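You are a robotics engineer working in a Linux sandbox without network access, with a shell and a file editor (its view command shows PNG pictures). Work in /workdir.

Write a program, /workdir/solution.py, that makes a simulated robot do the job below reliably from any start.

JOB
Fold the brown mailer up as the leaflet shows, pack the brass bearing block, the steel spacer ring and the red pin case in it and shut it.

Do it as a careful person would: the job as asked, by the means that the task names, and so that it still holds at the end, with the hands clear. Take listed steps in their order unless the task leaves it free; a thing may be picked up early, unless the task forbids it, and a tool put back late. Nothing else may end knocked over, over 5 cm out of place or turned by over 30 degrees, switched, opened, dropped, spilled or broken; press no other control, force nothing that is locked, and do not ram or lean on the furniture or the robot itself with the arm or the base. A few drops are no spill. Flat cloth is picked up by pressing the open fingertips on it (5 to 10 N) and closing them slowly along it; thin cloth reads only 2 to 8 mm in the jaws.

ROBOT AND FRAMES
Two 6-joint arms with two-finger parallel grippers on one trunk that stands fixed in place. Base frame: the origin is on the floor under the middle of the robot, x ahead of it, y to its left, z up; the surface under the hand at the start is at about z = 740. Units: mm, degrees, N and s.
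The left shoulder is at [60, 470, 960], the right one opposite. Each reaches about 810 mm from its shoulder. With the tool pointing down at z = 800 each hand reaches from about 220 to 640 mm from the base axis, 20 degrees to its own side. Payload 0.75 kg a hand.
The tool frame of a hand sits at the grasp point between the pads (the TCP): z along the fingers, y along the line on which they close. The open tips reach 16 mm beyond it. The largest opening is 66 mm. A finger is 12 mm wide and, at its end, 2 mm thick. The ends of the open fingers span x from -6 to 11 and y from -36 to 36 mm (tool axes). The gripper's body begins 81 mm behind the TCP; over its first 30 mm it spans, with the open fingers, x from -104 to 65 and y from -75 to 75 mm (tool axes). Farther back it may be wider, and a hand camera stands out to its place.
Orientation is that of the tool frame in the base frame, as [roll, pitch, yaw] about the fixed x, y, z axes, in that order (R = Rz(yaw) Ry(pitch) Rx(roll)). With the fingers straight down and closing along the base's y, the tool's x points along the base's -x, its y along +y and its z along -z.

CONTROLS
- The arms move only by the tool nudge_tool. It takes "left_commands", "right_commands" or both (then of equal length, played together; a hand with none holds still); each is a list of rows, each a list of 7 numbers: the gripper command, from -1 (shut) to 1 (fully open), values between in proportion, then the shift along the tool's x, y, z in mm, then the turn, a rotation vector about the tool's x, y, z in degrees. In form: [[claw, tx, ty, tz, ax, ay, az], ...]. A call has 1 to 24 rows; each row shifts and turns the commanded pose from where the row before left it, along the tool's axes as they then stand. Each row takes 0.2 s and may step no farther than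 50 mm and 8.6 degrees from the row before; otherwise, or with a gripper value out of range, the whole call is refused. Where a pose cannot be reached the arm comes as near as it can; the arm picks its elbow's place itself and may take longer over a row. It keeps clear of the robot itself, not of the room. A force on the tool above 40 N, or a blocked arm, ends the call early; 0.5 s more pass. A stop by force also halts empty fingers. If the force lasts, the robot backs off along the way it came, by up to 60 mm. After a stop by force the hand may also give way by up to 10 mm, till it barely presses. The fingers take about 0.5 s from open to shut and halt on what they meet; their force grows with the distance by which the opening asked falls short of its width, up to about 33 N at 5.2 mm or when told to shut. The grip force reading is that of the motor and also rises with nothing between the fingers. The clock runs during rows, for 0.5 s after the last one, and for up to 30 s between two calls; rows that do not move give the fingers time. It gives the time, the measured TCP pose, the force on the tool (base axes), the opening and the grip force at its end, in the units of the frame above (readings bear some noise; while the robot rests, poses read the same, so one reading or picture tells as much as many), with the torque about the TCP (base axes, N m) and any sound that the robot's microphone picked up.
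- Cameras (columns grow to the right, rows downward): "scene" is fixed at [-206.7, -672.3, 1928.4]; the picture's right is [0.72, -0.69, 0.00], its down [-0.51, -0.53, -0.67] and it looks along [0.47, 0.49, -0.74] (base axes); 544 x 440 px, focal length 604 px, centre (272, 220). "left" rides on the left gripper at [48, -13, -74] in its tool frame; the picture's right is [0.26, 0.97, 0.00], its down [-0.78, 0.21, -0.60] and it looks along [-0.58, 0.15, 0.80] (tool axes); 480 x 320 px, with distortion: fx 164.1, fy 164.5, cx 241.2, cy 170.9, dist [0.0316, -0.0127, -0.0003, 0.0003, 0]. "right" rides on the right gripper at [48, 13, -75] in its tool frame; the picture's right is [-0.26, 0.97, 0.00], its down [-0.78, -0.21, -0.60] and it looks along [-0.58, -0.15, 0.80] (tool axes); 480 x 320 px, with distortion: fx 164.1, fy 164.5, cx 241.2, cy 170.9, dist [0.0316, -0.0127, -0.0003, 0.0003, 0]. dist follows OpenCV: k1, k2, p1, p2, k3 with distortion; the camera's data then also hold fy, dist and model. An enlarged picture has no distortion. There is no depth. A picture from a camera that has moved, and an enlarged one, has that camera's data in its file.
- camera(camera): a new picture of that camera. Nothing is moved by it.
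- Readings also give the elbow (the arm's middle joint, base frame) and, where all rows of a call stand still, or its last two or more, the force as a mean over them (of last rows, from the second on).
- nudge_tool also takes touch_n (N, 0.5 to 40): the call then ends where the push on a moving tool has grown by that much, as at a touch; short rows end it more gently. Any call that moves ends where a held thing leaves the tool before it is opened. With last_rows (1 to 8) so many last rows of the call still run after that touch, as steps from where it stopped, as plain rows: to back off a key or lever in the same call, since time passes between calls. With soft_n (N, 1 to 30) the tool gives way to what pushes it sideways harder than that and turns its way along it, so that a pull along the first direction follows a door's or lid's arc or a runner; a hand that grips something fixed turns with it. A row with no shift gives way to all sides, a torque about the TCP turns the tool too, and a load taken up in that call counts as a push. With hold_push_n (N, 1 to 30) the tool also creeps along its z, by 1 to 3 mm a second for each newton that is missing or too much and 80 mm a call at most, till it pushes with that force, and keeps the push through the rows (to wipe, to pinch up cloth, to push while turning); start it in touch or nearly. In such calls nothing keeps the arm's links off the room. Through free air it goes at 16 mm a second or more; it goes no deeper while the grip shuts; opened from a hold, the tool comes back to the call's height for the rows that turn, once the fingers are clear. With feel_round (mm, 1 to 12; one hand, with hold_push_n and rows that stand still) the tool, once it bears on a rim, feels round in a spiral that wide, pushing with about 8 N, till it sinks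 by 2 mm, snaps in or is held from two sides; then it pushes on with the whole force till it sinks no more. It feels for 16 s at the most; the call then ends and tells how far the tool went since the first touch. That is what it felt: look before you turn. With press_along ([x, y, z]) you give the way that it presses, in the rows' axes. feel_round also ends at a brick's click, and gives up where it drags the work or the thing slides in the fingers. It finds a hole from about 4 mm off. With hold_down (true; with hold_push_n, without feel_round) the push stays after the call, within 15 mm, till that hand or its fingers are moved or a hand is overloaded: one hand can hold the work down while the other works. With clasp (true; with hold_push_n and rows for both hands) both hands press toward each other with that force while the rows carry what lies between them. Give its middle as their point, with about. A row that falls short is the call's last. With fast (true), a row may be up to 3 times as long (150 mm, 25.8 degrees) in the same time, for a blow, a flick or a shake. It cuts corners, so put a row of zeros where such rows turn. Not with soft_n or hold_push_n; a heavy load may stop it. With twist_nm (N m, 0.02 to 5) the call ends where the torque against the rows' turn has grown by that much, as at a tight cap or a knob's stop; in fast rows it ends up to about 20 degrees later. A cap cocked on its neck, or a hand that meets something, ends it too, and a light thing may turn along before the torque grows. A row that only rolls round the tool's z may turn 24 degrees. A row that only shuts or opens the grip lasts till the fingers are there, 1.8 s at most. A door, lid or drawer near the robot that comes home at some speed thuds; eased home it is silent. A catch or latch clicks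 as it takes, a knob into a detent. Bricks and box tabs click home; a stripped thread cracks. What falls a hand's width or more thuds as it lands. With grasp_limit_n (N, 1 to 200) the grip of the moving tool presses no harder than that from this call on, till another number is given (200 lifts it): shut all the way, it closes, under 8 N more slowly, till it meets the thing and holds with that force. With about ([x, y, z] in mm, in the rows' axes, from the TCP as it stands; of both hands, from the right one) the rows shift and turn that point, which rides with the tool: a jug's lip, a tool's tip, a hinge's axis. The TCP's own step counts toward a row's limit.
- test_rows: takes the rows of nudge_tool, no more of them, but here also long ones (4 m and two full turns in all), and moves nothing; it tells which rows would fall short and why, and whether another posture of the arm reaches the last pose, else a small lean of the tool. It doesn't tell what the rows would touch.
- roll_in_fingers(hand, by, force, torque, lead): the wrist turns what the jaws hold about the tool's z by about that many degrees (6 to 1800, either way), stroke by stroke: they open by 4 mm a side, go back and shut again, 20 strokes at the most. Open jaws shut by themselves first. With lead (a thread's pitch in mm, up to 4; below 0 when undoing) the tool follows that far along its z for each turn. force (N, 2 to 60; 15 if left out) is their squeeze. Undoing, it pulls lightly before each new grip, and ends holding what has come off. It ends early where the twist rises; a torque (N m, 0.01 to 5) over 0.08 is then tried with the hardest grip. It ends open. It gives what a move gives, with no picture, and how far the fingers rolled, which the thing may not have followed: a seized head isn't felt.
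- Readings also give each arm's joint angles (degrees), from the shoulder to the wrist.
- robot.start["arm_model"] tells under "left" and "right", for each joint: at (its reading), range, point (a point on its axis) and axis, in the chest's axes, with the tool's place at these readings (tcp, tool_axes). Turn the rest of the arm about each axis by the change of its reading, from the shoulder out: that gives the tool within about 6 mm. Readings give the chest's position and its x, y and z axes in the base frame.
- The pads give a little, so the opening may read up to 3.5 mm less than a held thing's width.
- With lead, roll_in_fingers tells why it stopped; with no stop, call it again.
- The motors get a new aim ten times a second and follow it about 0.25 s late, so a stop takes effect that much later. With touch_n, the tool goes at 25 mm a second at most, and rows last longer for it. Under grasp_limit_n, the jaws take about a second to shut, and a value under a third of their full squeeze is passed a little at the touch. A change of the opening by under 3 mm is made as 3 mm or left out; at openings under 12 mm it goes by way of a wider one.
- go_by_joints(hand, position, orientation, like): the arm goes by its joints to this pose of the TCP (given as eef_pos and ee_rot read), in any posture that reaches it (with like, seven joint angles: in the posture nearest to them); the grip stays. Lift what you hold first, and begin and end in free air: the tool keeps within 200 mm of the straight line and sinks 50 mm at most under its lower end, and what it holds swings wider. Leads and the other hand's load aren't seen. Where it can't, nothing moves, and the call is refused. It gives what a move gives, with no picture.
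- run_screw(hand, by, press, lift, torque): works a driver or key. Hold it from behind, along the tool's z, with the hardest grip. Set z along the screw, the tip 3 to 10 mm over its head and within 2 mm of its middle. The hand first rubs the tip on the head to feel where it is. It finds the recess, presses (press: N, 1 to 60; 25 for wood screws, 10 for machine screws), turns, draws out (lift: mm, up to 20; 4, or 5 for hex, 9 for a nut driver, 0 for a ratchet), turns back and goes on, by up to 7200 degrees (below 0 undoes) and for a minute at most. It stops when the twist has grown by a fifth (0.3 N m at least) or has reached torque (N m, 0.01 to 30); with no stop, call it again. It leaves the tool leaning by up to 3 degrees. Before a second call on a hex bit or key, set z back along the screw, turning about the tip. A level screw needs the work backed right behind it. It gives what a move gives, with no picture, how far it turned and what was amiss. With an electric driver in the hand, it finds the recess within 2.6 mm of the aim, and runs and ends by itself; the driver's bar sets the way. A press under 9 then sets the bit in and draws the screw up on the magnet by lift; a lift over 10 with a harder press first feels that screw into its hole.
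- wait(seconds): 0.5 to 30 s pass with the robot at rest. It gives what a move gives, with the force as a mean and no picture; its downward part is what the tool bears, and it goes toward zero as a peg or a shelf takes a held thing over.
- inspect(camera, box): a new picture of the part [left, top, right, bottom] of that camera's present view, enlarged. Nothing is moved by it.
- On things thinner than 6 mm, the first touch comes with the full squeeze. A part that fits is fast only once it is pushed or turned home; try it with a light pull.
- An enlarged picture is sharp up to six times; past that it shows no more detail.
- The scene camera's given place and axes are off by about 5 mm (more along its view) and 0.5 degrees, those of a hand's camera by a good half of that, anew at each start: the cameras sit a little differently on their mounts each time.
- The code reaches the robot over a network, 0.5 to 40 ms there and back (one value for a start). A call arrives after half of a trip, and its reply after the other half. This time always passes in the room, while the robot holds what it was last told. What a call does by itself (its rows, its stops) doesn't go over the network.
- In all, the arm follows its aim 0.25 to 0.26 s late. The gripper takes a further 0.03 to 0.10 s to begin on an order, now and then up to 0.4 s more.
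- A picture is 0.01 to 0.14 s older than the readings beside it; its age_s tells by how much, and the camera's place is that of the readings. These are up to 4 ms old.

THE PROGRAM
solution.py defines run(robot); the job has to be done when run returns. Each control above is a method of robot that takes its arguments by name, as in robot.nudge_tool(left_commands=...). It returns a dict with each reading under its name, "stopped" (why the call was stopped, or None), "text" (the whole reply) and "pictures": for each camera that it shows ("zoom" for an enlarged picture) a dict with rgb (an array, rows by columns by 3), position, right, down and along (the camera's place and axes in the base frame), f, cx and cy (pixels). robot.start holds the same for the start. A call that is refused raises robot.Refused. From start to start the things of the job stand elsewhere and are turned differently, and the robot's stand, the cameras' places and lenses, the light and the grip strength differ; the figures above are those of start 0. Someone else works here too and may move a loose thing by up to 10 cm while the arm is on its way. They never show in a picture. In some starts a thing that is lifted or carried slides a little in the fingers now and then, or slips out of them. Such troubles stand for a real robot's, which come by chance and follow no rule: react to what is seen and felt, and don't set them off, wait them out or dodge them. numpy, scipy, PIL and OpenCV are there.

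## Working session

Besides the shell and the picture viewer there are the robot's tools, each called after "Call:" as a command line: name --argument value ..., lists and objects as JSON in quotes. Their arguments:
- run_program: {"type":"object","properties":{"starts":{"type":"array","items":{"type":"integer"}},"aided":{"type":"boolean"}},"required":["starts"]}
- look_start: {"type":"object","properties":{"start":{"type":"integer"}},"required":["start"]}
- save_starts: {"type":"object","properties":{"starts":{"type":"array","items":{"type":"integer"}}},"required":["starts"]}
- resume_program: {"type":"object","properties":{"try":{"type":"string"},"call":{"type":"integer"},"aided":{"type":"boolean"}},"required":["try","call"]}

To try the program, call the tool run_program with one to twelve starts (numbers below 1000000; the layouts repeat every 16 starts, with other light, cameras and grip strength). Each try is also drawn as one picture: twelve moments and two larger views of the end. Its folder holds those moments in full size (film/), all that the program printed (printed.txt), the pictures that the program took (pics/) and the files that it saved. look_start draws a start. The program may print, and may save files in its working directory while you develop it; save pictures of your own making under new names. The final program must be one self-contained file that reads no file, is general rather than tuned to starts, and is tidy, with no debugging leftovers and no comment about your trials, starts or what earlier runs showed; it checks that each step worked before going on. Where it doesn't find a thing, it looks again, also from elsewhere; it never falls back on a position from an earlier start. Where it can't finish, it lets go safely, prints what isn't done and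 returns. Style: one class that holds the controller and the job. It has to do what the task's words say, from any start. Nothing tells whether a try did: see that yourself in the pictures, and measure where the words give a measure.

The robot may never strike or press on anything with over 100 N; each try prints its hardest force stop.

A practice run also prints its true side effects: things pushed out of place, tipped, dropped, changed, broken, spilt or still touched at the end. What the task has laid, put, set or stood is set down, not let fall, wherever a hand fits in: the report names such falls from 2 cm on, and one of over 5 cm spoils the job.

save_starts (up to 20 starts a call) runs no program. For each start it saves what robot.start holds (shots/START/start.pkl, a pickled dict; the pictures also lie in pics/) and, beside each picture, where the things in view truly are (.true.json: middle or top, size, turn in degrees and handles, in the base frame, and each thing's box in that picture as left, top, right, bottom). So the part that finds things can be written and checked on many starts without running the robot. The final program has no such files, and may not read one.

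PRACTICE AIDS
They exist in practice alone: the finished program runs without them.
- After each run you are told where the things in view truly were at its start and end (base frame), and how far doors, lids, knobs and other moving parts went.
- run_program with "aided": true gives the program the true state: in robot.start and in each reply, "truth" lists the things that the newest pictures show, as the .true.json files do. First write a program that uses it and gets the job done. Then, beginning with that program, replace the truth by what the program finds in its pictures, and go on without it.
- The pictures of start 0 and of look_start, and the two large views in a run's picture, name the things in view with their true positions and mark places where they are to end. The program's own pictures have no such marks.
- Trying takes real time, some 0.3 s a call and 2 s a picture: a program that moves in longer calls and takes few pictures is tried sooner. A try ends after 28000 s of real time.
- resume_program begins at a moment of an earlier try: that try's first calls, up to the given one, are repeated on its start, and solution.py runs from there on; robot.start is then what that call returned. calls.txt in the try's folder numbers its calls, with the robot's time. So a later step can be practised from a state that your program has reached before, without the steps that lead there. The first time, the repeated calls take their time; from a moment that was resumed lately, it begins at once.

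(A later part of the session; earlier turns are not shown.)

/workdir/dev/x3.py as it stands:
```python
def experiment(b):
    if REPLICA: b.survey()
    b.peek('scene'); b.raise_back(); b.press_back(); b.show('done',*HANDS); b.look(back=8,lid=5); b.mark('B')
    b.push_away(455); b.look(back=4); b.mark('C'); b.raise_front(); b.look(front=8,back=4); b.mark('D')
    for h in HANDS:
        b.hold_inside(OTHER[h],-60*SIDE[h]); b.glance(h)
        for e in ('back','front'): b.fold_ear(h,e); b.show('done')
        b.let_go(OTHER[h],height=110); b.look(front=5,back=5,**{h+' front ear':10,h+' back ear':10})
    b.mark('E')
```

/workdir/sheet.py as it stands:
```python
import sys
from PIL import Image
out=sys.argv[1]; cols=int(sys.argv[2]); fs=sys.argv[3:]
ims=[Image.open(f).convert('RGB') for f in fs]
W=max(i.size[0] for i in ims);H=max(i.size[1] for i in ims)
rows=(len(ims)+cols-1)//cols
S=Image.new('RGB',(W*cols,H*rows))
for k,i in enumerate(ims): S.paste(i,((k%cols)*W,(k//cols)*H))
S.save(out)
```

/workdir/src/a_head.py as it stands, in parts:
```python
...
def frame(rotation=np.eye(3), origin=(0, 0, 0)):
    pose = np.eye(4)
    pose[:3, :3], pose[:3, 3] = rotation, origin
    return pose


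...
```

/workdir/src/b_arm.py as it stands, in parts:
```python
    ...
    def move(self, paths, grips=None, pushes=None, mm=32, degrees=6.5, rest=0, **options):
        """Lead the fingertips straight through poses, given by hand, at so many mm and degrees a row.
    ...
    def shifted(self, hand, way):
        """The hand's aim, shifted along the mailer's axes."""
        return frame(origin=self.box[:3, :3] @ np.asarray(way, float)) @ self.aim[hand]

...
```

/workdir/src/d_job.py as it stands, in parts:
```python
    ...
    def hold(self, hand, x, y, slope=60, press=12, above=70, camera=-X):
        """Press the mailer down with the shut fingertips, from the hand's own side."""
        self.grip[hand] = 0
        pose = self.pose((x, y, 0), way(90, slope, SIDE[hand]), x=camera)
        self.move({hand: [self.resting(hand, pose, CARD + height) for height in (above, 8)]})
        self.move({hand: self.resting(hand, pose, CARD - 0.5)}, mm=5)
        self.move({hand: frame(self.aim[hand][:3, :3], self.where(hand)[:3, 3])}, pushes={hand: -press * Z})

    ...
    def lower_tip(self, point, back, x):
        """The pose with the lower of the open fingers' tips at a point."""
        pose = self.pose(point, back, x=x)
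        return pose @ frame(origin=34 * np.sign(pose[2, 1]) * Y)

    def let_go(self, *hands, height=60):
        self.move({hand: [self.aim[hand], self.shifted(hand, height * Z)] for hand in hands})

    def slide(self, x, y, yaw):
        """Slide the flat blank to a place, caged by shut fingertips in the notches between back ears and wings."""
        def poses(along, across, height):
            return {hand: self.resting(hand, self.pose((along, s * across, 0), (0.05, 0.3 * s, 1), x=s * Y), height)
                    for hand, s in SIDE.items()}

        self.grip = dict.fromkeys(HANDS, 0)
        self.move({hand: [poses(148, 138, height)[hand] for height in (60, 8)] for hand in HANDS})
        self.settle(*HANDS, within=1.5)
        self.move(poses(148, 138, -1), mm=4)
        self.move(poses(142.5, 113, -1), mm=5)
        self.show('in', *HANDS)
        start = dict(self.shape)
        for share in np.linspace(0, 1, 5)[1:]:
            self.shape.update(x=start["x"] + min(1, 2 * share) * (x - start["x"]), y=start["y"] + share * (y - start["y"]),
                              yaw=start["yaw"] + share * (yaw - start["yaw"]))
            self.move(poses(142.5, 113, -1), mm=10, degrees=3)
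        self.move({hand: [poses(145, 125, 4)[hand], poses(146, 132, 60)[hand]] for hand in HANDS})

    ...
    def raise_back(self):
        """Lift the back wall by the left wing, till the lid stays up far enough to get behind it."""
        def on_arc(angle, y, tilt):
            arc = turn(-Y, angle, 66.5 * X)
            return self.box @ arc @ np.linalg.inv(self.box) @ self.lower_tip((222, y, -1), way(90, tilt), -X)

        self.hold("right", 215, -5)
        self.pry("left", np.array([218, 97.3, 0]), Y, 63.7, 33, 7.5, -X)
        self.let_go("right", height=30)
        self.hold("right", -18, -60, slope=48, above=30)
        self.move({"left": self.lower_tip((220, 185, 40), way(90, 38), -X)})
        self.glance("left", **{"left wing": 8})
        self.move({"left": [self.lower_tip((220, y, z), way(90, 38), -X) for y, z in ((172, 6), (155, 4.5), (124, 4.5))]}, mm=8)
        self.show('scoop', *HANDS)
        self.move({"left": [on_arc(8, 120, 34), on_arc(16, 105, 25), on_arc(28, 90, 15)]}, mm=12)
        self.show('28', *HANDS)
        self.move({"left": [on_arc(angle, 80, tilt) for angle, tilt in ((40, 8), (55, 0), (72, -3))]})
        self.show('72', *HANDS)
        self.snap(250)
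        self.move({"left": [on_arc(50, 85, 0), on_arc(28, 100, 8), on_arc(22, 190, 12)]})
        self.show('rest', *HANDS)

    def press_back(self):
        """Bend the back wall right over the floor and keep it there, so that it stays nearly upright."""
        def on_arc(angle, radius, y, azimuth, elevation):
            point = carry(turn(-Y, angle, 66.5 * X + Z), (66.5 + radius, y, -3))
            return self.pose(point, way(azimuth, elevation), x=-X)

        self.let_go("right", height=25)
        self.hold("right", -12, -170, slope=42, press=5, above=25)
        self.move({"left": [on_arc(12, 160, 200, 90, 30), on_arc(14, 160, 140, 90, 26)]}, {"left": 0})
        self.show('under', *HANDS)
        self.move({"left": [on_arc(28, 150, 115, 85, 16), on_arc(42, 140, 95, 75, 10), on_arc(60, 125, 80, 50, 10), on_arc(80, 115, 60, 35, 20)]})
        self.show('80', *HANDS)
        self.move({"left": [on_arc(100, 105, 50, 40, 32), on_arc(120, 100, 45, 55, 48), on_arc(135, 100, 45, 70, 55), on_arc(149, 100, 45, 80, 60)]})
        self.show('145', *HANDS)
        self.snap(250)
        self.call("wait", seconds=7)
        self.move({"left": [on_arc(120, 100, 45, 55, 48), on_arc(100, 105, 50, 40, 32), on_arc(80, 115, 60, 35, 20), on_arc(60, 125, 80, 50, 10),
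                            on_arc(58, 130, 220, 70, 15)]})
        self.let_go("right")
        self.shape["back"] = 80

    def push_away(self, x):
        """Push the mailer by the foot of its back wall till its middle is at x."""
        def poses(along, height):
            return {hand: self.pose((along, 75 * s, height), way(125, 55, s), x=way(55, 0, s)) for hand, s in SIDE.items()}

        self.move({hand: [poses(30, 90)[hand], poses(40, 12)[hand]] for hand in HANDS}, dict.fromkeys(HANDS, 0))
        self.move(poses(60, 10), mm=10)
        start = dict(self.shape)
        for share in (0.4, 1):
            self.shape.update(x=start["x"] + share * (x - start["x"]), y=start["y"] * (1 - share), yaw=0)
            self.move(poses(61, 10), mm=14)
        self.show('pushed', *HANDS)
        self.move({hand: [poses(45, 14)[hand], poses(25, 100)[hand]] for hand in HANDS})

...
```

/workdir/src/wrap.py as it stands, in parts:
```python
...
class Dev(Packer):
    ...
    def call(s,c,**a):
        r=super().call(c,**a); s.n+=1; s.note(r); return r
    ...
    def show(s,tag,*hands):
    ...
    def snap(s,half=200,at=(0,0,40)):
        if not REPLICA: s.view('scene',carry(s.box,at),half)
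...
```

```bash
cd /workdir && cat src/c_see.py; cat build.py last.sh rs.py
```

```text
    # ---------------------------------------------------------------- vision

    def view(self, camera, zoom_on=None, half=300):
        """Take a picture, free of distortion; of the scene, enlarged round a point if one is given."""
        if zoom_on is None:
            shot = self.call("camera", camera=camera)["pictures"][camera]
        else:
            whole = self.overview
            ray = np.asarray(zoom_on) - whole["position"]
            scale = whole["f"] / (ray @ whole["along"])
            middle = np.array([whole["cx"] + scale * ray @ whole["right"], whole["cy"] + scale * ray @ whole["down"]])
            size = np.array(whole["rgb"].shape[1::-1], float)
            span = size / 2 * min(1, 2 * half * scale / size[1])
            middle = np.clip(middle, span, size - span)
            shot = self.call("inspect", camera=camera, box=[*(middle - span), *(middle + span)])["pictures"]["zoom"]
        return self.develop(camera, shot)

    def develop(self, camera, shot):
        """Work out a picture's warmth (0 on the table, 1 on the card) and which pixels show which."""
        lens = np.array([[shot["f"], 0, shot["cx"] - 0.5], [0, shot.get("fy") or shot["f"], shot["cy"] - 0.5], [0, 0, 1]])
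        rgb = np.asarray(shot["rgb"], np.uint8)
        if shot.get("dist") is not None:
            rgb = cv2.undistort(rgb, lens, np.array(shot["dist"], float))
        light = np.log(cv2.GaussianBlur(rgb.astype(np.float32), (0, 0), 0.7) + 6)
        hue, lit = light[..., 0] - light[..., 2], light.max(2) > np.log(40)
        bluish = hue[lit & (hue < self.cast.get(camera, -0.3) + 0.17)]
        if bluish.size > 0.05 * hue.size or camera not in self.cast:
            self.cast[camera] = float(np.median(bluish)) if bluish.size else -0.35
        warmth = (hue - self.cast[camera]) / 0.8
        card = lit & (warmth > 0.77) & (warmth < 1.45)
        table = lit & (warmth < 0.22)
        return {"camera": camera, "lens": lens, "light": light, "warmth": warmth, "card": card, "table": table,
                "vote": card.astype(np.float32) - table,
                "given": frame(np.array([shot["right"], shot["down"], shot["along"]]).T, shot["position"]),
                "angles": self.read_angles(camera) if camera in HANDS else None}

    def eye(self, view, offset=None, mount=None):
        """The true place of a picture's camera."""
        camera = view["camera"]
        pose = view["given"] @ nudge(self.mount[camera] if mount is None else mount)
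        if camera in HANDS:
            true = view["angles"] + (self.offset[camera] if offset is None else offset)
            pose = self.chain(camera, true)[0] @ np.linalg.inv(self.chain(camera, view["angles"])[0]) @ pose
        return pose

    @staticmethod
    def project(view, eye, points):
        """Pixels and depths of points."""
        local = (points - eye[:3, 3]) @ eye[:3, :3] @ view["lens"].T
        return local[..., :2] / np.maximum(local[..., 2:], 1), local[..., 2]

    def panel_frames(self, shape):
        frames = {"floor": self.base_of(shape) @ frame(origin=CARD / 2 * Z)}
        for name in HINGES:
            parent, point, axis, _ = PANELS[name]
            frames[name] = frames[parent] @ turn(axis, shape[name], point)
        return frames

    def edges(self, shape):
        """The rims of both faces of all panels, and the rims' directions, in the base frame."""
        frames = np.array(list(self.panel_frames(shape).values()))[self.rim_panel, :3]
        middle = np.einsum("nij,nj->ni", frames[..., :3], self.rim) + frames[..., 3]
        face = frames[..., 2] * (CARD / 2 - 0.2)
        return np.stack([middle + face, middle - face]), np.einsum("nij,nj->ni", frames[..., :3], self.rim_way)

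    def silhouette(self, view, eye, rims):
        pixels, depth = self.project(view, eye, rims)
        mask = np.zeros(view["vote"].shape, np.uint8)
        pixels = np.round(pixels * 8).astype(np.int32)
        for k in range(len(PANELS)):
            seen = pixels[(depth > 20) & (self.rim_panel == k)]
            if len(seen) > 2:
                cv2.fillConvexPoly(mask, cv2.convexHull(seen), 1, cv2.LINE_8, 3)
        return mask

    def overlap(self, views, eyes, shape):
        """How well the mailer's silhouettes cover the card's colour and spare the table's."""
        rims = self.edges(shape)[0]
        return sum(float(view["vote"].ravel() @ self.silhouette(view, eye, rims).ravel()) for view, eye in zip(views, eyes))

    @staticmethod
    def climb(score, x, steps, rounds=4):
        """Raise a score by steps along each coordinate, halving them from round to round."""
        x, best = np.array(x, float), score(x)
        for level in range(rounds):
            for _ in range(8):
                before = best
                for k in np.flatnonzero(steps):
                    for sign in (1, -1):
                        trial = x.copy()
                        trial[k] += sign * steps[k] / 2 ** level
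                        value = score(trial)
                        if value > best:
                            x, best = trial, value
                            break
                if best == before:
                    break
        return x

    @staticmethod
    def find_steps(image, pixels, normals, width, inner, outer):
        """Where the image falls, from over inner to under outer, along normals near the pixels."""
        taps = np.arange(-width - 3, width + 3.01, 0.5)
        spots = pixels[:, None] + normals[:, None] * taps[:, None]
        values = map_coordinates(image, [spots[..., 1], spots[..., 0]], order=1, cval=np.nan)
        fall = np.nan_to_num(values[:, 4:-8] - values[:, 8:-4])
        fall *= (values[:, :-12] > inner) & (values[:, 12:] < outer)
        peak, rows = np.clip(fall.argmax(1), 1, fall.shape[1] - 2), np.arange(len(pixels))
        a, b, c = fall[rows, peak - 1], fall[rows, peak], fall[rows, peak + 1]
        shift = taps[6 + peak] + np.clip(0.25 * (a - c) / np.minimum(a - 2 * b + c, -1e-6), -0.3, 0.3) * (a * c > 0)
        return (b > 0.2) & (b >= np.maximum(a, c)), pixels + normals * shift[:, None]

    def match(self, view, eye, shape, width):
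        """Pair points of the mailer's silhouette with the card's edges in a picture."""
        rims, ways = self.edges(shape)
        mask = self.silhouette(view, eye, rims)
        pixels, depth = self.project(view, eye, rims)
        tangent = self.project(view, eye, rims[0] + ways)[0] - pixels[0]
        normals = unit(tangent[:, ::-1] * (1, -1) + 1e-9)
        inside = [map_coordinates(mask, (pixels.mean(0) + reach * normals).T[::-1], order=0, cval=2)
                  for sign in (1, -1) for reach in [sign * (2 + np.abs(((pixels[0] - pixels[1]) * normals).sum(1, keepdims=True)) / 2)]]
        index = np.flatnonzero((inside[0] + inside[1] == 1) & (depth.min(0) > 30))
        normals = normals[index] * np.where(inside[0][index], -1, 1)[:, None]
        face = (((pixels[1] - pixels[0])[index] * normals).sum(1) > 0).astype(int)
        found, spots = self.find_steps(view["warmth"], pixels[face, index], normals, width, 0.72, 0.3)
        return face[found], index[found], spots[found], normals[found]

    def refine(self, views, build, x, mean, spread, widths):
        """Fit the numbers x, from which build makes the cameras' places and the mailer's shape, to the edges.

        Gives the numbers, their standard deviations and the count of edge points that fit.
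        """
        for width in widths:
            eyes, shape = build(x)
            pairs = [self.match(view, eye, shape, width) for view, eye in zip(views, eyes)]

            def misses(x):
                eyes, shape = build(x)
                rims = self.edges(shape)[0]
                return np.concatenate([((self.project(view, eye, rims[face, index])[0] - spots) * normals).sum(1)
                                       for view, eye, (face, index, spots, normals) in zip(views, eyes, pairs)])

            for _ in range(3):
                miss = misses(x)
                slopes = np.array([misses(x + step) - miss for step in np.eye(len(x)) * 0.02]).T / 0.02
                weight = 0.5 / (1 + (miss / (width / 3.5)) ** 2) ** 2
                normal = slopes.T * weight @ slopes + np.diag(spread ** -2.0)
                x = x - np.linalg.solve(normal, slopes.T @ (weight * miss) + (x - mean) / spread ** 2)
        return x, np.sqrt(np.diag(np.linalg.inv(normal))), int((np.abs(miss) < 1).sum())

    def search_blank(self, view):
        """Where the flat blank lies in a picture of the whole table."""
        cell, reach = 4, 360
        grid = np.stack(np.meshgrid(np.arange(-300, 1200, cell), np.arange(-900, 900, cell), indexing="ij"), -1)
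        pixels = self.project(view, self.eye(view), np.dstack([grid, np.full(grid.shape[:2], TABLE)]))[0]
        plan = cv2.remap(view["vote"], pixels.astype(np.float32), None, cv2.INTER_LINEAR)
        best = (0, None)
        for yaw in range(-180, 180, 4):
            stencil = np.zeros((2 * reach // cell,) * 2, np.uint8)
            for *_, outline in PANELS.values():
                corners = (np.array(outline) @ rotation(yaw * Z)[:2, :2].T + reach) / cell
                cv2.fillConvexPoly(stencil, np.round(corners[:, ::-1] * 8).astype(np.int32), 1, cv2.LINE_8, 3)
            _, score, _, (j, i) = cv2.minMaxLoc(cv2.matchTemplate(plan, stencil.astype(np.float32), cv2.TM_CCORR))
            if score > max(best[0], 0.4 * stencil.sum()):
                best = (score, dict(zip(("x", "y", "yaw"), [*(grid[i, j] + float(reach)), float(yaw)])))
        return best[1]

    def fit_mailer(self, views, **spreads):
        """Update the mailer's place and the named hinges from pictures; gives their standard deviations."""
        spreads = {"x": 12, "y": 12, "yaw": 4} | spreads
        names, eyes = list(spreads), [self.eye(view) for view in views]
        mean, spread = np.array([self.shape[name] for name in names], float), np.array(list(spreads.values()), float)

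        def build(x):
            return eyes, self.shape | dict(zip(names, x))

        x = self.climb(lambda x: self.overlap(views, *build(x)) - 8 * (((x - mean) / spread) ** 2).sum(),
                       mean, np.where(spread > 3, spread, 0), 3)
        x, doubt, count = self.refine(views, build, x, mean, spread, (7, 4, 2.5))
        if count < 40:
            raise Trouble("the mailer is not to be seen")
        self.shape.update(zip(names, x.tolist()))
        return dict(zip(names, doubt))

    def calibrate(self, views):
        """Find the joints' offsets and the cameras' errors from pictures of the flat blank."""
        def build(x, views=views):
            offset, mount = dict(zip(HANDS, x[3:15].reshape(2, 6))), dict(zip(self.mount, x[15:].reshape(3, 6)))
            return ([self.eye(view, offset.get(view["camera"]), mount[view["camera"]]) for view in views],
                    self.shape | dict(zip(("x", "y", "yaw"), x)))

        spread = np.array([50, 50, 10] + [1, 0.5, 0.5, 2.5, 2, 4] * 2 + [4, 4, 4, 0.4, 0.4, 0.4] * 2 + [5, 5, 9, 0.5, 0.5, 0.5])
        mean = np.r_[self.shape["x"], self.shape["y"], self.shape["yaw"], np.zeros(30)]
        x = mean
        for k, hand in enumerate(HANDS):
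            own, steps = [view for view in views if view["camera"] == hand], np.zeros(33)
            steps[3 + 6 * k:9 + 6 * k], steps[15 + 6 * k:18 + 6 * k] = (1, 0, 0.5, 3, 2, 4), 5
            x = self.climb(lambda x: self.overlap(own, *build(x, own)) - 50 * (((x - mean) / spread) ** 2).sum(), x, steps, 2)
        x, _, count = self.refine(views, build, x, mean, spread, (14, 9, 5, 3, 2))
        if count < 60 * len(views):
            raise Trouble("the blank's outline does not fit the pictures")
        self.offset, self.mount = dict(zip(HANDS, x[3:15].reshape(2, 6))), dict(zip(self.mount, x[15:].reshape(3, 6)))
        self.shape.update(zip(("x", "y", "yaw"), x.tolist()))
        for hand in HANDS:
            self.tip[hand] = TIP + self.find_fingertips([view for view in views if view["camera"] == hand])
            self.goal[hand] = self.read_angles(hand) + self.offset[hand]
            self.aim[hand] = self.where(hand)

    def find_fingertips(self, views):
        """How far the open fingertips lie off their nominal place, as their hand's camera sees them."""
        view, hand = views[0], views[0]["camera"]
        dark = -np.max([view["light"].max(2) for view in views], 0)
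        eye = np.linalg.inv(self.chain(hand, view["angles"] + self.offset[hand])[0]) @ self.eye(view)
        points, outward = [], []
        for sign, outline in zip((SIDE[hand], -SIDE[hand]), FINGER_ENDS):
            rim, ways = along_outline(outline, 1, closed=False)
            points.append(rim * (1, sign, 1) + TIP[2] * Z)
            outward.append(np.cross(ways, Z) * (1, sign, 1))
        points, outward, shift = np.vstack(points), np.vstack(outward), self.mount[hand][:3] @ eye[:3, :3].T / 2
        for width in (12, 7, 4, 2):
            pixels = self.project(view, eye, points + shift)[0]
            tangent = self.project(view, eye, points + shift + np.cross(Z, outward))[0] - pixels
            normals = unit(tangent[:, ::-1] * (1, -1))
            normals *= np.sign((normals * (self.project(view, eye, points + shift + outward)[0] - pixels)).sum(1))[:, None]
            found, spots = self.find_steps(dark, pixels, normals, width, -np.log(60), -np.log(60))
            shift = least_squares(lambda s: np.r_[((self.project(view, eye, points + s)[0] - spots) * normals).sum(1)[found], s / 2],
                                  shift, loss="soft_l1", f_scale=0.5).x
        return shift

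import sys,pickle,glob
PARTS=sorted(glob.glob('src/[a-y]_*.py'))
def source(exp,states=None,replica=False):
    return ''.join(open(p).read() for p in PARTS)+f'\nSTATES={states!r}\nREPLICA={replica}\n'+open('src/wrap.py').read()+open(exp).read()
if __name__=='__main__':
    st={}
    for a in sys.argv[2:]:
        r,m=a.split(':')
        for d in sorted(glob.glob(f'runs/{r}*')):
            M=pickle.load(open(d+'/marks.pkl','rb'))
            if m in M: n,k,blob=M[m]; st[k]=blob; print(d[5:],'call',n)
    open('solution.py','w').write(source(sys.argv[1],st or None))
n=$(ls runs | sort | tail -1 | cut -c1-3)
for d in runs/${n}_*; do echo "== $d"; cat $d/log.txt $d/printed.txt | cut -c1-240 | tail -${3:-200}; done
python3 sheet.py pics/a.png ${1:-3} $(for d in runs/${n}_*; do ls $d/pics/*.png | grep -v /000_ | tail -${2:-9}; done) 2>/dev/null
import sys,time,warnings; warnings.filterwarnings('ignore')
from sim import *
from build import source
def runsim(exp,start,seed=0,**par):
    g={}; exec(compile(source(exp,None,True),'src','exec'),g); S=Sim(start,seed,**par); t=time.time(); b=g['run'](S); print('real',round(time.time()-t,1)); return S,b
if __name__=='__main__':
    kw=eval('dict(%s)'%(sys.argv[3] if len(sys.argv)>3 else '')); fk=eval('dict(%s)'%(sys.argv[4] if len(sys.argv)>4 else ''))
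    S,b=runsim(sys.argv[1],int(sys.argv[2]),**kw); S.film('pics/f.png',**fk)
```

```bash
cd /workdir && cat sim.py; cat ik.py
```

```text
"""Own approximate replica of the cell, for designing motions (dev only)."""
import numpy as np, mujoco, pickle, json, cv2
from scipy.spatial.transform import Rotation as Rot
from scipy.spatial import ConvexHull
from kin import Arm, J
TH=2.8
def fm(a,k=1e-3): return ' '.join(f'{v*k:.6g}' for v in np.ravel(a))
def mir(P,sx=1,sy=1): return [(x*sx,y*sy) for x,y in P]
EAR=[(69.5,106),(69.5,164),(73,167.3),(122,167.3),(135,142),(137,106)]
WING=[(142,98.5),(144,112),(152,127),(168,144),(196,161),(240,161),(262,98.5)]
def rect(x0,x1,y0,y1): return [(x0,y0),(x1,y0),(x1,y1),(x0,y1)]
PAN={'floor':(None,None,None,rect(-66.5,66.5,-108.3,108.3)),
 'F':('floor',(-66.5,0),(0,1,0),rect(-139,-66.5,-105.5,105.5)),
 'B':('floor',(66.5,0),(0,-1,0),rect(66.5,139.8,-105.5,105.5)),
 'lid':('B',(139.8,0),(0,-1,0),rect(139.8,268.8,-97.5,97.5)),
 'tuck':('lid',(268.8,0),(0,-1,0),[(268.8,-92.5),(318,-92.5),(331,-87),(336,-74),(336,74),(331,87),(318,92.5),(268.8,92.5)])}
for s,k in ((1,'l'),(-1,'r')):
    PAN[k+'fe']=('F',(0,104.8*s),(s,0,0),mir(EAR,-1,s)); PAN[k+'be']=('B',(0,104.8*s),(s,0,0),mir(EAR,1,s))
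    PAN[k+'O']=('floor',(0,108.3*s),(s,0,0),mir(rect(-68,68,108.3,181.3),1,s))
    PAN[k+'T']=(k+'O',(0,181.3*s),(s,0,0),mir(rect(-64,64,181.3,188.1),1,s))
    PAN[k+'I']=(k+'T',(0,188.1*s),(s,0,0),mir([(-64,188.1),(64,188.1),(61,259.3),(-61,259.3)],1,s))
    PAN[k+'w']=('lid',(0,97.3*s),(s,0,0),mir(WING,1,s))
LEN={'F':211,'B':211,'lid':195,'tuck':185,'fe':67,'be':67,'O':133,'T':128,'I':128,'w':120}
LONG={'F':'front wall','B':'back wall','lid':'lid','tuck':'tuck flap'}
for s in ('left','right'):
    for n,k in (('outer wall','O'),('wall top','T'),('inner wall','I'),('front ear','fe'),('back ear','be'),('lid wing','w')): LONG[s[0]+k]=s+' '+n
ITEMS={'brass bearing block':('box',(35,17,8),.25),'steel spacer ring':('cylinder',(25,8),.15),'red pin case':('box',(46,9,9),.03)}
FING=np.array([(-2.5,0,16),(7.5,0,16),(-2.5,1.2,16),(7.5,1.2,16),(-31,1.5,-48),(31,1.5,-48),(-31,30,-48),(24,30,-48),(-24,4,-73),(24,4,-73),(-24,29,-73),(24,29,-73),(-10,0,-5),(14,0,-5)],float)
KP=[60,200,220,30,50,10];FR=[.3,2.1,1.9,.17,.17,.066];DAMP=[7,22,22,3,5,1]
DEF=dict(k=.5,alpha=.52,y0=8,lim=143,limT=143,mu_t=.8,mu_c=.5,mu_f=.9,dens=.5,brk=1.,hid=0,fric=.008,latch=1.)
class Refused(Exception): pass
class Sim:
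    Refused=Refused
    def __init__(s,start,seed=0,**par):
        s.par=P=DEF|par; s.rng=np.random.default_rng(seed)
        st=pickle.load(open(f'/workdir/shots/{start%16}/start.pkl','rb')); s.st=st
        tr={t['name']:t for c in ('scene','left','right') for t in json.load(open(f'/workdir/shots/{start%16}/pics/000_{c}.true.json'))['things']}
        s.arm={h:Arm(st['arm_model'][h]) for h in ('left','right')}
        A='';W='';ACT='';EQ='';EX=''
        fr=lambda mu,pr:f'friction="{mu} .004 .0001" priority="{pr}"'
        for h,a in s.arm.items():
            T,_,As,Ps=a.fk(np.zeros(6),True); y=Ps[0][1]; ct='contype="%d" conaffinity="%d"'%((2,13) if h=='left' else (4,11))
            geo=[f'<geom name="{h}_base" type="cylinder" size=".05 .04" pos="{fm([60,y,915])}" contype="0" conaffinity="0" mass=".5"/>',
                 f'<geom name="{h}_upper" type="box" size=".025 .035 .16" pos="{fm([60,y,1110])}" contype="0" conaffinity="0" mass=".1"/>',
                 f'<geom name="{h}_fore" type="box" size=".022 .03 .1" pos="{fm([119.5,y,1350])}" {ct} mass=".1"/>',
                 f'<geom name="{h}_fore2" type="box" size=".03 .036 .058" pos="{fm([119.5,y,1518])}" {ct} mass=".1"/>',
                 f'<geom name="{h}_wrist" type="box" size=".025 .033 .035" pos="{fm([119.5,y,1595])}" {ct} mass=".05"/>','']
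            for i in range(6):
                W+=f'<body name="{h}{i}" gravcomp="1"><joint name="{h}{i}" pos="{fm(Ps[i])}" axis="{fm(As[i],1)}" range="{fm(a.lim[i],1)}" frictionloss="{FR[i]}" damping="{DAMP[i]}" armature="{[.2,.4,.4,.05,.05,.01][i]}" solreffriction=".004 1" solimpfriction=".999 .999 .001"/>'+geo[i]
                ACT+=f'<position name="{h}{i}" joint="{h}{i}" kp="{KP[i]}"/>'
            sy=-13 if h=='left' else 13
            W+=f'<body name="{h}_tool" gravcomp="1" pos="{fm(T[:3,3])}"><geom name="{h}_rail" type="box" size=".032 .077 .0135" pos="-.002 0 -.0865" {ct} mass=".12"/><geom name="{h}_motor" type="box" size=".026 .02 .018" pos="-.016 0 -.116" {ct} mass=".05"/>'
            W+=f'<geom name="{h}_cam" type="sphere" size=".0125" pos="{fm([51,sy,-79])}" {ct} mass=".001"/><geom name="{h}_bracket" type="box" size=".036 .023 .014" pos="-.078 0 -.113" euler="0 .45 0" {ct} mass=".04"/>'
            for k in (1,-1):
                A+=f'<mesh name="{h}f{k}" vertex="{fm(FING*[1,k,1])}"/>'
                W+=f'<body name="{h}_f{k}" gravcomp="1"><joint name="{h}g{k}" type="slide" axis="0 {k} 0" range="0 .033" damping="60" armature=".3"/><geom name="{h}_fing{k}" type="mesh" mesh="{h}f{k}" {ct} mass=".01" {fr(P["mu_f"],3)} condim="4" rgba=".25 .25 .25 1"/></body>'
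            W+='</body>'*7
            EQ+=f'<joint joint1="{h}g1" joint2="{h}g-1" solref=".003 1" solimp=".999 .999 .001"/>'
            ACT+=f'<position name="{h}g" joint="{h}g1" kp="25000" forcerange="-66 66" forcelimited="true"/>'
        def body(n):
            nonlocal A
            par,piv,ax,poly=PAN[n]; V=[(x,y,z) for x,y in poly for z in (-TH/2,TH/2)]
            area=ConvexHull(poly).volume; c=np.mean(poly,0); ext=np.ptp(poly,axis=0)
            o=f'<body name="{n}"'
            if par is None:
                m=tr['brown mailer'] if 'at' not in P else dict(centre=list(P['at'][:2]),yaw=P['at'][2]-90); o+=f' pos="{fm(m["centre"][:2]+[740+TH/2])}" euler="0 0 {np.radians(m["yaw"]+90)}"><freejoint name="floor"/>'
            else:
                lim=P['limT'] if n[1:] in ('T','I') else P['lim']
                o+=f'><joint name="{n}" pos="{fm(piv+(0,))}" axis="{fm(ax,1)}" range="-1.6 {np.radians(lim)}" armature="2e-5" damping="{.012*s.L(n)}" frictionloss="{P["fric"]*s.L(n)}" solreflimit=".003 1" solimplimit=".999 .999 .001" solreffriction=".004 1" solimpfriction=".99 .99 .001"/>'
            if len(poly)==4 and n[1:]!='I': o+=f'<geom name="{n}" type="box" pos="{fm([*c,0])}" size="{fm([*ext/2,TH/2])}"'
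            else: A+=f'<mesh name="{n}" vertex="{fm(V)}"/>'; o+=f'<geom name="{n}" type="mesh" mesh="{n}"'
            o+=f' mass="{area*1e-6*P["dens"]}" contype="1" conaffinity="15" {fr(P["mu_c"],1)} rgba=".72 .53 .33 1"/>'
            return o+''.join(body(k) for k in PAN if PAN[k][0]==n)+'</body>'
        W+=body('floor')
        for k in 'lr': EX+=f'<exclude body1="{k}O" body2="{k}I"/><exclude body1="floor" body2="{k}I"/>' if P.get('excl',1) else ''
        for n,(ty,sz,ms) in ITEMS.items():
            t=tr[n] if 'at' not in P else dict(centre={'b':[600,-480,748],'s':[620,480,748],'r':[520,520,749]}[n[0]],yaw=0); W+=f'<body name="{n}" pos="{fm(t["centre"])}" euler="0 0 {np.radians(t["yaw"])}"><freejoint/><geom name="{n}" type="{ty}" size="{fm(sz)}" mass="{ms}" contype="1" conaffinity="15" {fr(.4,1)} rgba="{ {"b":".8 .7 .2","s":".7 .7 .75","r":".8 .1 .1"}[n[0]]} 1"/></body>'
        W+=f'<geom name="table" type="box" size=".45 .7 .05" pos=".45 0 .69" contype="8" conaffinity="7" {fr(P["mu_t"],2)} rgba=".3 .42 .6 1"/>'
        W+='<geom name="platform" type="box" size=".1 .7 .012" pos=".08 0 .83" contype="8" conaffinity="7" rgba=".15 .15 .15 1"/>'
        W+='<geom name="margin" type="box" size=".1 .7 .03" pos=".092 0 .822" contype="8" conaffinity="6" rgba=".15 .15 .15 1"/>'
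        W+='<geom name="leaflet" type="box" size=".002 .2 .14" pos=".76 -.08 .85" euler="0 .6 0" contype="8" conaffinity="7" rgba=".9 .9 .9 1"/>'
        xml=f'<mujoco><compiler angle="radian" autolimits="true"/><option timestep=".0015" integrator="implicitfast" cone="elliptic" impratio="5"/><default><geom solref=".004 1" solimp=".99 .999 .0005" rgba=".33 .33 .36 1"/></default><asset>{A}</asset><worldbody>{W}</worldbody><contact>{EX}</contact><equality>{EQ}</equality><actuator>{ACT}</actuator></mujoco>'
        s.m=m=mujoco.MjModel.from_xml_string(xml); s.d=d=mujoco.MjData(m)
        s.qi={h:np.array([m.joint(f'{h}{i}').qposadr[0] for i in range(6)]) for h in s.arm}
        s.ai={h:np.array([m.actuator(f'{h}{i}').id for i in range(6)]) for h in s.arm}
        s.H=[n for n in PAN if n!='floor']; s.hj=np.array([m.joint(n).id for n in s.H]); s.hq=m.jnt_qposadr[s.hj]; s.hd=m.jnt_dofadr[s.hj]
        s.hl=np.array([s.L(n) for n in s.H]); s.top=np.zeros(len(s.H)); s.rest=np.zeros(len(s.H)); s.latched={'l':False,'r':False}
        s.cmd={};s.qc={};s.gc={};s.off={}
        for h,a in s.arm.items():
            s.off[h]=np.radians(s.rng.normal(0,1,6)*[.15,.15,.15,.5,.5,1.])*P['hid']
            d.qpos[s.qi[h]]=a.at+s.off[h]; s.qc[h]=a.at.copy(); s.cmd[h]=a.fk(a.at); s.gc[h]=.033
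            for k in (1,-1): d.joint(f'{h}g{k}').qpos=.033
        s.aim={h:s.qc[h].copy() for h in s.arm}; s.gaim=dict(s.gc); s.touched={}; s.frames=[]; s.ncall=0; s.maxf=0
        s.gname=[m.geom(i).name for i in range(m.ngeom)]; s.isrob=np.array([n.startswith(('left_','right_')) for n in s.gname])
        s.run(.6); s.t0=d.time; s.start=s.reply()|{'arm_model':st['arm_model'],'pictures':st['pictures']}
    def L(s,n): return LEN[n if n in LEN else n[1:]]/1000
    def crease(s):
        P=s.par; th=s.d.qpos[s.hq]; s.top=np.maximum(s.top,th)
        s.rest=np.maximum(s.rest,.52*th-np.radians(6.3)); s.rest+=np.maximum(.62*th-np.radians(6)-s.rest,0)*.015/3; s.rest=np.minimum(s.rest,th+np.radians(11.5))
        a=np.degrees(s.top); k=P['brk']*np.interp(a,[0,35,90,180],[1,1,.6,.6])/np.radians(np.maximum(.48*a+6.3,12))*s.hl
        s.m.jnt_stiffness[s.hj]=k; s.m.qpos_spring[s.hq]=s.rest
        ang=dict(zip(s.H,np.degrees(th)))
        for c in 'lr':
            if ang[c+'O']>60 and ang[c+'T']+ang[c+'I']>150:
                e=s.d.body('floor').xmat.reshape(3,3).T@(s.d.body(c+'I').xpos+s.d.body(c+'I').xmat.reshape(3,3)@np.array([0,.2593*(1 if c=='l' else -1),0])-s.d.body('floor').xpos)
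                if abs(e[1])>.1015-s.par['latch']/1000 and e[2]<.004: s.latched[c]=True
            if s.latched[c]:
                for n in 'OTI':
                    i=s.H.index(c+n); s.m.jnt_stiffness[s.hj[i]]=4.; s.m.qpos_spring[s.hq[i]]=np.pi/2
    def run(s,T,ramp=None):
        n=max(1,int(round(T/.015))); q0={h:s.qc[h].copy() for h in s.arm}; f6=np.zeros(6); sag={}
        for h,a in s.arm.items():
            T_,_,As,Ps=a.fk((ramp or {}).get(h,s.qc[h]),True); v=np.array([0,.16,.21,.58,.41,.3])/100*(As*np.cross([0,0,1],T_[:3,3]-110*T_[:3,2]-Ps)).sum(1); v[1]+=.0019*As[1]@np.cross([0,0,1],Ps[2]-Ps[1]); sag[h]=np.radians(v)
        for i in range(n):
            for h in s.arm:
                if ramp and h in ramp: s.qc[h]=q0[h]+(ramp[h]-q0[h])*(i+1)/n
                s.aim[h]+=(s.qc[h]-s.aim[h])*.15; s.d.ctrl[s.ai[h]]=s.aim[h]+s.off[h]+sag[h]
                s.gaim[h]+=np.clip(s.gc[h]-s.gaim[h],-.001,.001); s.d.actuator(h+'g').ctrl=s.gaim[h]
            s.crease(); mujoco.mj_step(s.m,s.d,10)
            if i%3==0:
                G=s.d.contact.geom
                for k in np.nonzero(s.isrob[G].any(1))[0] if len(G) else []:
                    mujoco.mj_contactForce(s.m,s.d,k,f6); key=tuple(sorted((s.gname[G[k,0]],s.gname[G[k,1]]),key=lambda n:not n.startswith(('left_','right_'))))
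                    if f6[0]>0: s.touched[key]=max(s.touched.get(key,0),f6[0])
    def wrench(s,h):
        a=s.arm[h]; q=s.d.qpos[s.qi[h]]-s.off[h]; T,Jm,_,Ps=a.fk(q,True); Jm=Jm*np.array([1e-3]*3+[1]*3)[:,None]
        di=s.m.jnt_dofadr[[s.m.joint(f'{h}{i}').id for i in range(6)]]
        tau=s.d.actuator_force[s.ai[h]]-s.d.qfrc_bias[di]+s.d.qfrc_gravcomp[di]-s.m.dof_damping[di]*s.d.qvel[di]
        return T,q,-np.linalg.solve(Jm@Jm.T+1e-4*np.eye(6),Jm@tau),Ps
    def truth(s):
        o=[]
        for n,b in [('brown mailer','floor')]+[(n,n) for n in ITEMS]:
            R=s.d.body(b).xmat.reshape(3,3); o.append(dict(name=n,centre=(s.d.body(b).xpos*1000).tolist(),yaw=np.degrees(np.arctan2(R[1,0],R[0,0]))-(90 if b=='floor' else 0),tilt=np.degrees(np.arccos(min(1,R[2,2])))))
        return o+[dict(name='brown mailer '+LONG[n],now=float(np.degrees(s.d.qpos[q]))) for n,q in zip(s.H,s.hq)]
    def reply(s,stopped=None):
        r={'stopped':stopped,'text':'','time':s.d.time-getattr(s,'t0',s.d.time),'truth':s.truth(),'pictures':{},'touched':s.touched,'chest position':[0,0,960.],'chest axes':np.eye(3).tolist()}; s.touched={}
        for h in s.arm:
            T,q,w,Ps=s.wrench(h)
            r|={h+'_eef_pos':T[:3,3].tolist(),h+'_ee_rot':Rot.from_matrix(T[:3,:3]).as_euler('xyz',degrees=True).tolist(),h+'_contact_force':w[:3].tolist(),h+'_ft_torque':w[3:].tolist(),h+'_grip_width':float(s.d.joint(h+'g1').qpos[0]*2000),h+'_gripper_force':abs(float(s.d.actuator(h+'g').force[0]))/2,h+'_joint angles':np.insert(np.degrees(q),2,0).tolist()}
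        return r
    def keep(s): s.frames.append((s.ncall,s.d.time-s.t0,s.d.geom_xpos.copy(),s.d.geom_xmat.copy()))
    def nudge_tool(s,left_commands=None,right_commands=None,grasp_limit_n=None,**kw):
        rows={h:r for h,r in (('left',left_commands),('right',right_commands)) if r}; stop=None; s.ncall+=1
        N=len(next(iter(rows.values()))); assert N<=24
        for h in rows:
            if grasp_limit_n: s.m.actuator(h+'g').forcerange=[-2*min(33,grasp_limit_n),66]
            for r in rows[h]:
                if np.linalg.norm(r[1:4])>50 or np.linalg.norm(r[4:])>8.6 or abs(r[0])>1: raise Refused(str(r))
        for i in range(N):
            ramp={}
            for h in rows:
                r=rows[h][i]; D=np.eye(4); D[:3,:3]=Rot.from_rotvec(r[4:],degrees=True).as_matrix(); D[:3,3]=r[1:4]
                s.cmd[h]=s.cmd[h]@D; ramp[h],e=s.arm[h].ik(s.cmd[h],s.qc[h]); s.gc[h]=(r[0]+1)*.0165-(.002 if r[0]<=-1 else 0)
                if e>2: s.touched[(h,'UNREACHED')]=max(e,s.touched.get((h,'UNREACHED'),0))
            s.run(max(.2,max(np.abs(ramp[h]-s.qc[h]).max() for h in rows)/1.5),ramp); s.keep()
            f=max(np.linalg.norm(s.wrench(h)[2][:3]) for h in rows); s.maxf=max(s.maxf,f)
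            if f>40:
                stop=f'force {f:.0f} in row {i+1}'
                for h in rows: s.cmd[h],s.qc[h],_,_=s.wrench(h)
                break
        s.run(.5); s.keep(); return s.reply(stop)
    def go_by_joints(s,hand,position,orientation,like=None):
        T=np.eye(4);T[:3,:3]=Rot.from_euler('xyz',orientation,degrees=True).as_matrix();T[:3,3]=position; a=s.arm[hand]; s.ncall+=1
        ref=s.qc[hand] if like is None else np.radians(np.array(like)[J]); sol=[a.ik(T,q,80) for q in [ref]+[ref*[1,1,1,0,0,0]+np.radians([0,0,0,u,v,w]) for u in (-90,0,90) for v in (-60,60) for w in (-90,90)]]
        sol=[q for q,e in sol if e<1]
        if not sol: raise Refused('no posture')
        q=min(sol,key=lambda q:np.abs(q-ref).sum()); s.cmd[hand]=T; q0=s.qc[hand].copy(); n=int(np.abs(q-q0).max()/.2)+2
        for i in range(n): s.run(.2,{hand:q0+(q-q0)*(i+1)/n}); s.keep()
        s.run(.6); s.keep(); return s.reply()
    def wait(s,seconds): s.ncall+=1; s.run(min(seconds,8)); return s.reply()
    def camera(s,camera): s.ncall+=1; return {'truth':s.truth(),'pictures':{camera:s.st['pictures'][camera]}}
    def inspect(s,camera,box): s.ncall+=1; return {'truth':s.truth(),'pictures':{}}
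    def tris(s):
        if hasattr(s,'_t'): return s._t
        out=[]
        for g in range(s.m.ngeom):
            ty=s.m.geom_type[g]; z=s.m.geom_size[g]
            if ty==7: k=s.m.geom_dataid[g]; V=s.m.mesh_vert[s.m.mesh_vertadr[k]:s.m.mesh_vertadr[k]+s.m.mesh_vertnum[k]]
            elif ty==5: V=np.array([(z[0]*np.cos(t),z[0]*np.sin(t),u*z[1]) for t in np.arange(10)*np.pi/5 for u in (-1,1)])
            else: V=np.array([(a,b,c) for a in (-1,1) for b in (-1,1) for c in (-1,1)])*(z if ty==6 else z[0]*.8)
            h=ConvexHull(V); out.append((V[h.simplices],h.equations[:,:3]))
        s._t=out; return out
    def draw(s,fr,az=200,el=35,half=230,size=(400,320),at=None,hide=('platform','margin')):
        n,t,X,M=fr; W,H=size; a,e=np.radians([az,el]); back=np.array([np.cos(a)*np.cos(e),np.sin(a)*np.cos(e),np.sin(e)]); rt=np.array([-np.sin(a),np.cos(a),0]); C=np.array([rt,np.cross(rt,back),-back])
        c=X[s.m.geom('floor').id]*1000; c[2]=800; c=c if at is None else np.array(at); k=W/2/half
        Z=np.full((H,W),1e9); I=np.full((H,W,3),235,np.uint8); ID=np.full((H,W),-1); N=np.zeros((H,W),np.float32); light=np.array([-.3,.45,.84])
        for g,(T,Nn) in enumerate(s.tris()):
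            if s.gname[g] in hide or s.gname[g].endswith(('_base','_upper')): continue
            R=M[g].reshape(3,3); P=((T@R.T+X[g])*1000-c)@C.T*k+[W/2,H/2,0]; Nw=Nn@R.T; col=s.m.geom_rgba[g,:3]*(np.array([1,1.35,1]) if s.gname[g].startswith('left_') else 1)
            for p,nw in zip(P,Nw):
                if nw@back<=1e-3: continue
                x0,y0=np.maximum(np.floor(p[:,:2].min(0)),0).astype(int); x1,y1=np.minimum(np.ceil(p[:,:2].max(0))+1,[W,H]).astype(int)
                if x1<=x0 or y1<=y0: continue
                mk=np.zeros((y1-y0,x1-x0),np.uint8); cv2.fillConvexPoly(mk,np.round((p[:,:2]-[x0,y0])*16).astype(np.int32),1,8,4)
                nc=C@nw; z=np.clip(p[0,2]-(nc[0]*(np.arange(x0,x1)[None]-p[0,0])+nc[1]*(np.arange(y0,y1)[:,None]-p[0,1]))/nc[2],p[:,2].min(),p[:,2].max())
                w=(mk>0)&(z<Z[y0:y1,x0:x1]); Z[y0:y1,x0:x1][w]=z[w]; I[y0:y1,x0:x1][w]=np.clip(col*255*(.8+.4*(nw@light)),0,255); ID[y0:y1,x0:x1][w]=g
        ed=(ID[1:,1:]!=ID[:-1,1:])|(ID[1:,1:]!=ID[1:,:-1]); I[1:,1:][ed]//=2
        cv2.putText(I,f'{n} {t:.1f}s',(4,14),0,.5,(255,255,0),1); return I
    def film(s,path,calls=None,n=12,cols=4,ends=False,**kw):
        F=[f for f in s.frames if calls is None or calls[0]<=f[0]<=calls[1]]
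        if ends: F=[f for i,f in enumerate(F) if i==len(F)-1 or F[i+1][0]!=f[0]]
        F=[F[int(round(i))] for i in np.linspace(0,len(F)-1,min(n,len(F)))]
        ims=[s.draw(f,**kw) for f in F]; ims+=[ims[0]*0]*(-len(ims)%cols)
        cv2.imwrite(path,np.vstack([np.hstack(ims[i:i+cols]) for i in range(0,len(ims),cols)])[...,::-1])
"""dev: joint angles along pose lists"""
import pickle,numpy as np
from build import source
open('/tmp/none.py','w').write('')
g={}; exec(compile(source('/tmp/none.py',None,True),'src','exec'),g); globals().update({k:v for k,v in g.items() if k!='print' and not k.startswith('__')})
class R: start=pickle.load(open('shots/0/start.pkl','rb'))
b=Packer(R())
def first(hand,pose):
    heading=np.degrees(np.arctan2(abs(pose[1,3]-b.arm[hand]['points'][0,1]),pose[0,3]))
    f=[b.solve(hand,pose,np.array([heading,20,100,t,55,r])) for t in (0,70,-70) for r in (-100,0,100)]
    return min(f,key=lambda a:(a[1]>1)*1000+abs(a[0][3])+.3*abs(a[0][5])+500*(a[0][4]<0))[0]
def trace(hand,poses,tag=''):
    q=first(hand,b.standby(hand)); last=b.standby(hand); print('--',tag,hand,q.round())
    for P in poses:
        worst=0;jump=0
        for k in range(1,13):
            q0=q; q,m=b.solve(hand,blend(last,P,k/12),q); worst=max(worst,m); jump=max(jump,np.abs(q-q0).max())
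        last=P; print('  ',P[:3,3].round(),q.round(),f'MISS{worst:.0f}' if worst>1 else '',f'jump{jump:.0f}' if jump>15 else '')
```

View /workdir/start0/pics/000_scene.png

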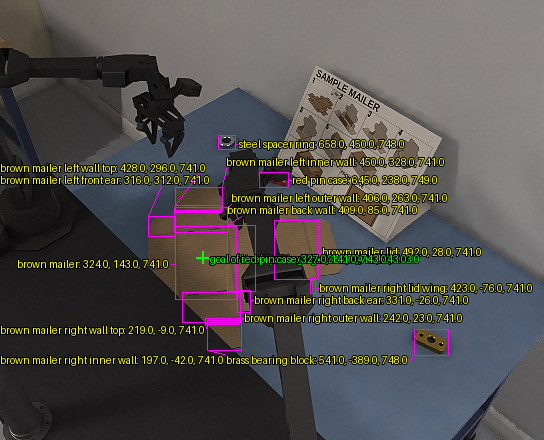

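```bash
cd /workdir && python3 - <<'E'
import re
s=open('src/d_job.py').read()
s=s.replace('''        self.hold("right", -18, -60, slope=48, above=30)
        self.move({"left": self.lower_tip((220, 185, 40)''','''        self.hold("right", -8, -88, slope=48, above=30, camera=-Y)
        self.move({"left": self.lower_tip((220, 185, 40)''')
a=s.index('        self.let_go("right", height=25)\n        self.hold("right", -12, -170'); b=s.index('    def push_away')
s=s[:a]+'''        self.move({"left": [on_arc(12, 160, 200, 90, 30), on_arc(14, 160, 140, 90, 26)]}, {"left": 0})
        self.show('under', *HANDS)
        self.move({"left": [on_arc(28, 150, 115, 85, 16), on_arc(42, 140, 95, 75, 10), on_arc(60, 130, 80, 50, 10), on_arc(80, 122, 60, 35, 20),
                            on_arc(108, 116, 45, 42, 36)]})
        self.show('108', *HANDS)
        self.withdraw("right", 130)
        self.show('left', *HANDS)
        self.move({"left": [on_arc(122, 108, 45, 55, 48), on_arc(135, 102, 45, 70, 55), on_arc(150, 98, 45, 80, 60)]})
        self.show('145', *HANDS)
        self.snap(250)
        self.call("wait", seconds=7)
        self.move({"left": [on_arc(120, 96, 45, 55, 48), on_arc(100, 96, 50, 40, 32), on_arc(80, 100, 60, 35, 20), on_arc(60, 120, 80, 50, 10),
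                            on_arc(58, 130, 220, 70, 15)]})
        self.shape["back"] = 80

'''+s[b:]
s=s.replace('''    def slide(self''','''    def withdraw(self, hand, distance):
        """Ease off, and draw a hand back along its fingers."""
        self.move({hand: [self.aim[hand], self.shifted(hand, 6 * Z), self.shifted(hand, 6 * Z) @ frame(origin=-distance * Z)]})

    def slide(self''')
open('src/d_job.py','w').write(s)
E
sed -i 's/brk=1\.,/brk=.7,/' sim.py
python3 rs.py dev/x3.py 0 "at=(285,0,0)" "az=230,el=25,half=300,calls=(20,90),n=16" 2>&1 | cut -c1-220
```

```text
  8 edge      l[218 128  7] e[0.4 2.6 0.2] f[-11 17 -1] q[34 52 66 12 56 28] box(-0,-0,-0) 
        r_fing1>lid:15.9 l_fing1>table:21.7 l_fing1>lw:9.3
  9 pried     l[219 117 44] e[0.9 1.2 3.6] f[-6 12 -1] q[35 49 64 11 61 30] box(-0,-0,-0) lw35
        l_fing1>lw:9.6 r_fing1>lid:16.0
 16 scoop     l[223 107 29] e[2.7 3.6 -2.3] f[-14  8  6] q[23 50 82 72 49 -27] r[-6 -88  6] e[-1.4 -4.2 -5.9] f[-5 -7 8] q[48 31 125 108 28 -144] box(0,0,-0) lw23
        l_fing1>lw:8.0 r_fing1>lid:15.9 r_fing1>floor:6.4 r_fing-1>floor:5.8
 17 28        l[197 89 101] e[8.4 7.8 0. ] f[13 -3 -7] q[24 44 99 109 60 -84] r[-6 -88  6] e[-1.2 -4.1 -5.6] f[-5 -7 9] q[48 31 125 108 28 -144] box(0,-0,-0) B21 lid7 lw15
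        l_fing1>lw:2.7 r_fing1>floor:9.2 r_fing-1>floor:8.7
 18 72        l[100 92 164] e[17.3 9.9 5.6] f[12 0 -6] q[26 36 116 114 80 -138] r[-6 -87  7] e[-1.1 -4. -5.4] f[-5 -7 9] q[48 31 125 108 28 -144] box(1,-0,-0) tilt2 B63 lid7 lw13 rfe2 rbe-2 rO2
        l_fing1>lw:3.6 r_fing1>floor:8.7 r_fing-1>floor:8.2 l_fing1>lid:4.7
 19 rest      l[200 182 91] e[1.6 -0.8 3.3] f[12 -3 -8] q[11 46 102 97 73 -80] r[-6 -88  6] e[-1.2 -4.2 -5.9] f[-5 -6 9] q[48 31 125 108 27 -144] box(1,-0,-0) lw12
        l_fing1>lid:3.8 r_fing1>floor:6.7 r_fing-1>floor:6.3 l_fing1>lw:1.5
 20 under     l[223 140 35] e[-0.1 -0.2 -1.1] f[-13  5  7] q[17 52 87 84 60 -43] r[-6 -88  6] e[-1.2 -4.2 -5.9] f[-5 -6 9] q[48 31 125 108 27 -144] box(1,-0,-0) lw12
        r_fing1>floor:2.0 r_fing-1>floor:2.1
 21 108       l[35 44 116] e[1. -0.7 3. ] f[14 -10 -3] q[38 42 80 55 78 1] r[-6 -88  6] e[-1.2 -4.2 -5.9] f[-5 -6 9] q[48 31 125 108 27 -144] box(1,-0,-0) lw12
        r_fing1>floor:1.8 r_fing-1>floor:1.8
 22 left      l[35 44 116] e[1. -0.7 3. ] f[14 -10 -3] q[38 42 80 55 78 1] r[-4 -169 119] e[1.1 1.8 4.8] f[8 8 -6] q[35 5 137 75 35 -118] box(1,-0,-0) lw12
        r_fing1>floor:1.7 r_fing-1>floor:1.7
 23 145       l[-15 44 56] e[1. -0.9 2.3] f[8 -9 -5] q[54 27 110 47 29 14] r[-4 -169 120] e[1.1 1.6 5.1] f[8 8 -7] q[35 4 137 75 35 -118] box(1,-0,-0) lw12
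 25 done      l[140 219 112] e[1.5 -0.7 2.6] f[13 -2 -6] q[7 43 96 71 87 -46] r[-4 -169 120] e[1. 1.6 5.1] f[8 8 -7] q[35 4 137 75 35 -118] box(1,-0,-0) lw12
MARK B 27
 31 pushed    l[61 75 9] e[0.3 -0.2 -1. ] f[-14 10  4] q[38 46 85 -147 -18 60] r[62 -73 15] e[1.2 2.4 5.4] f[-14 -10  4] q[38 46 85 -146 -18 60] box(-169,-1,-1) lw12 MISS73
        rt>UNREACHED:285.0
MARK C 34
STOPPED force 49 in row 12
Traceback (most recent call last):
  File "src", line 816, in run
  File "src", line 823, in experiment
  File "src", line 715, in raise_front
  File "src", line 604, in pry
  File "src", line 267, in move
Trouble: a move was stopped: force 49 in row 12

time 85.10999999990035
real 9.7
```

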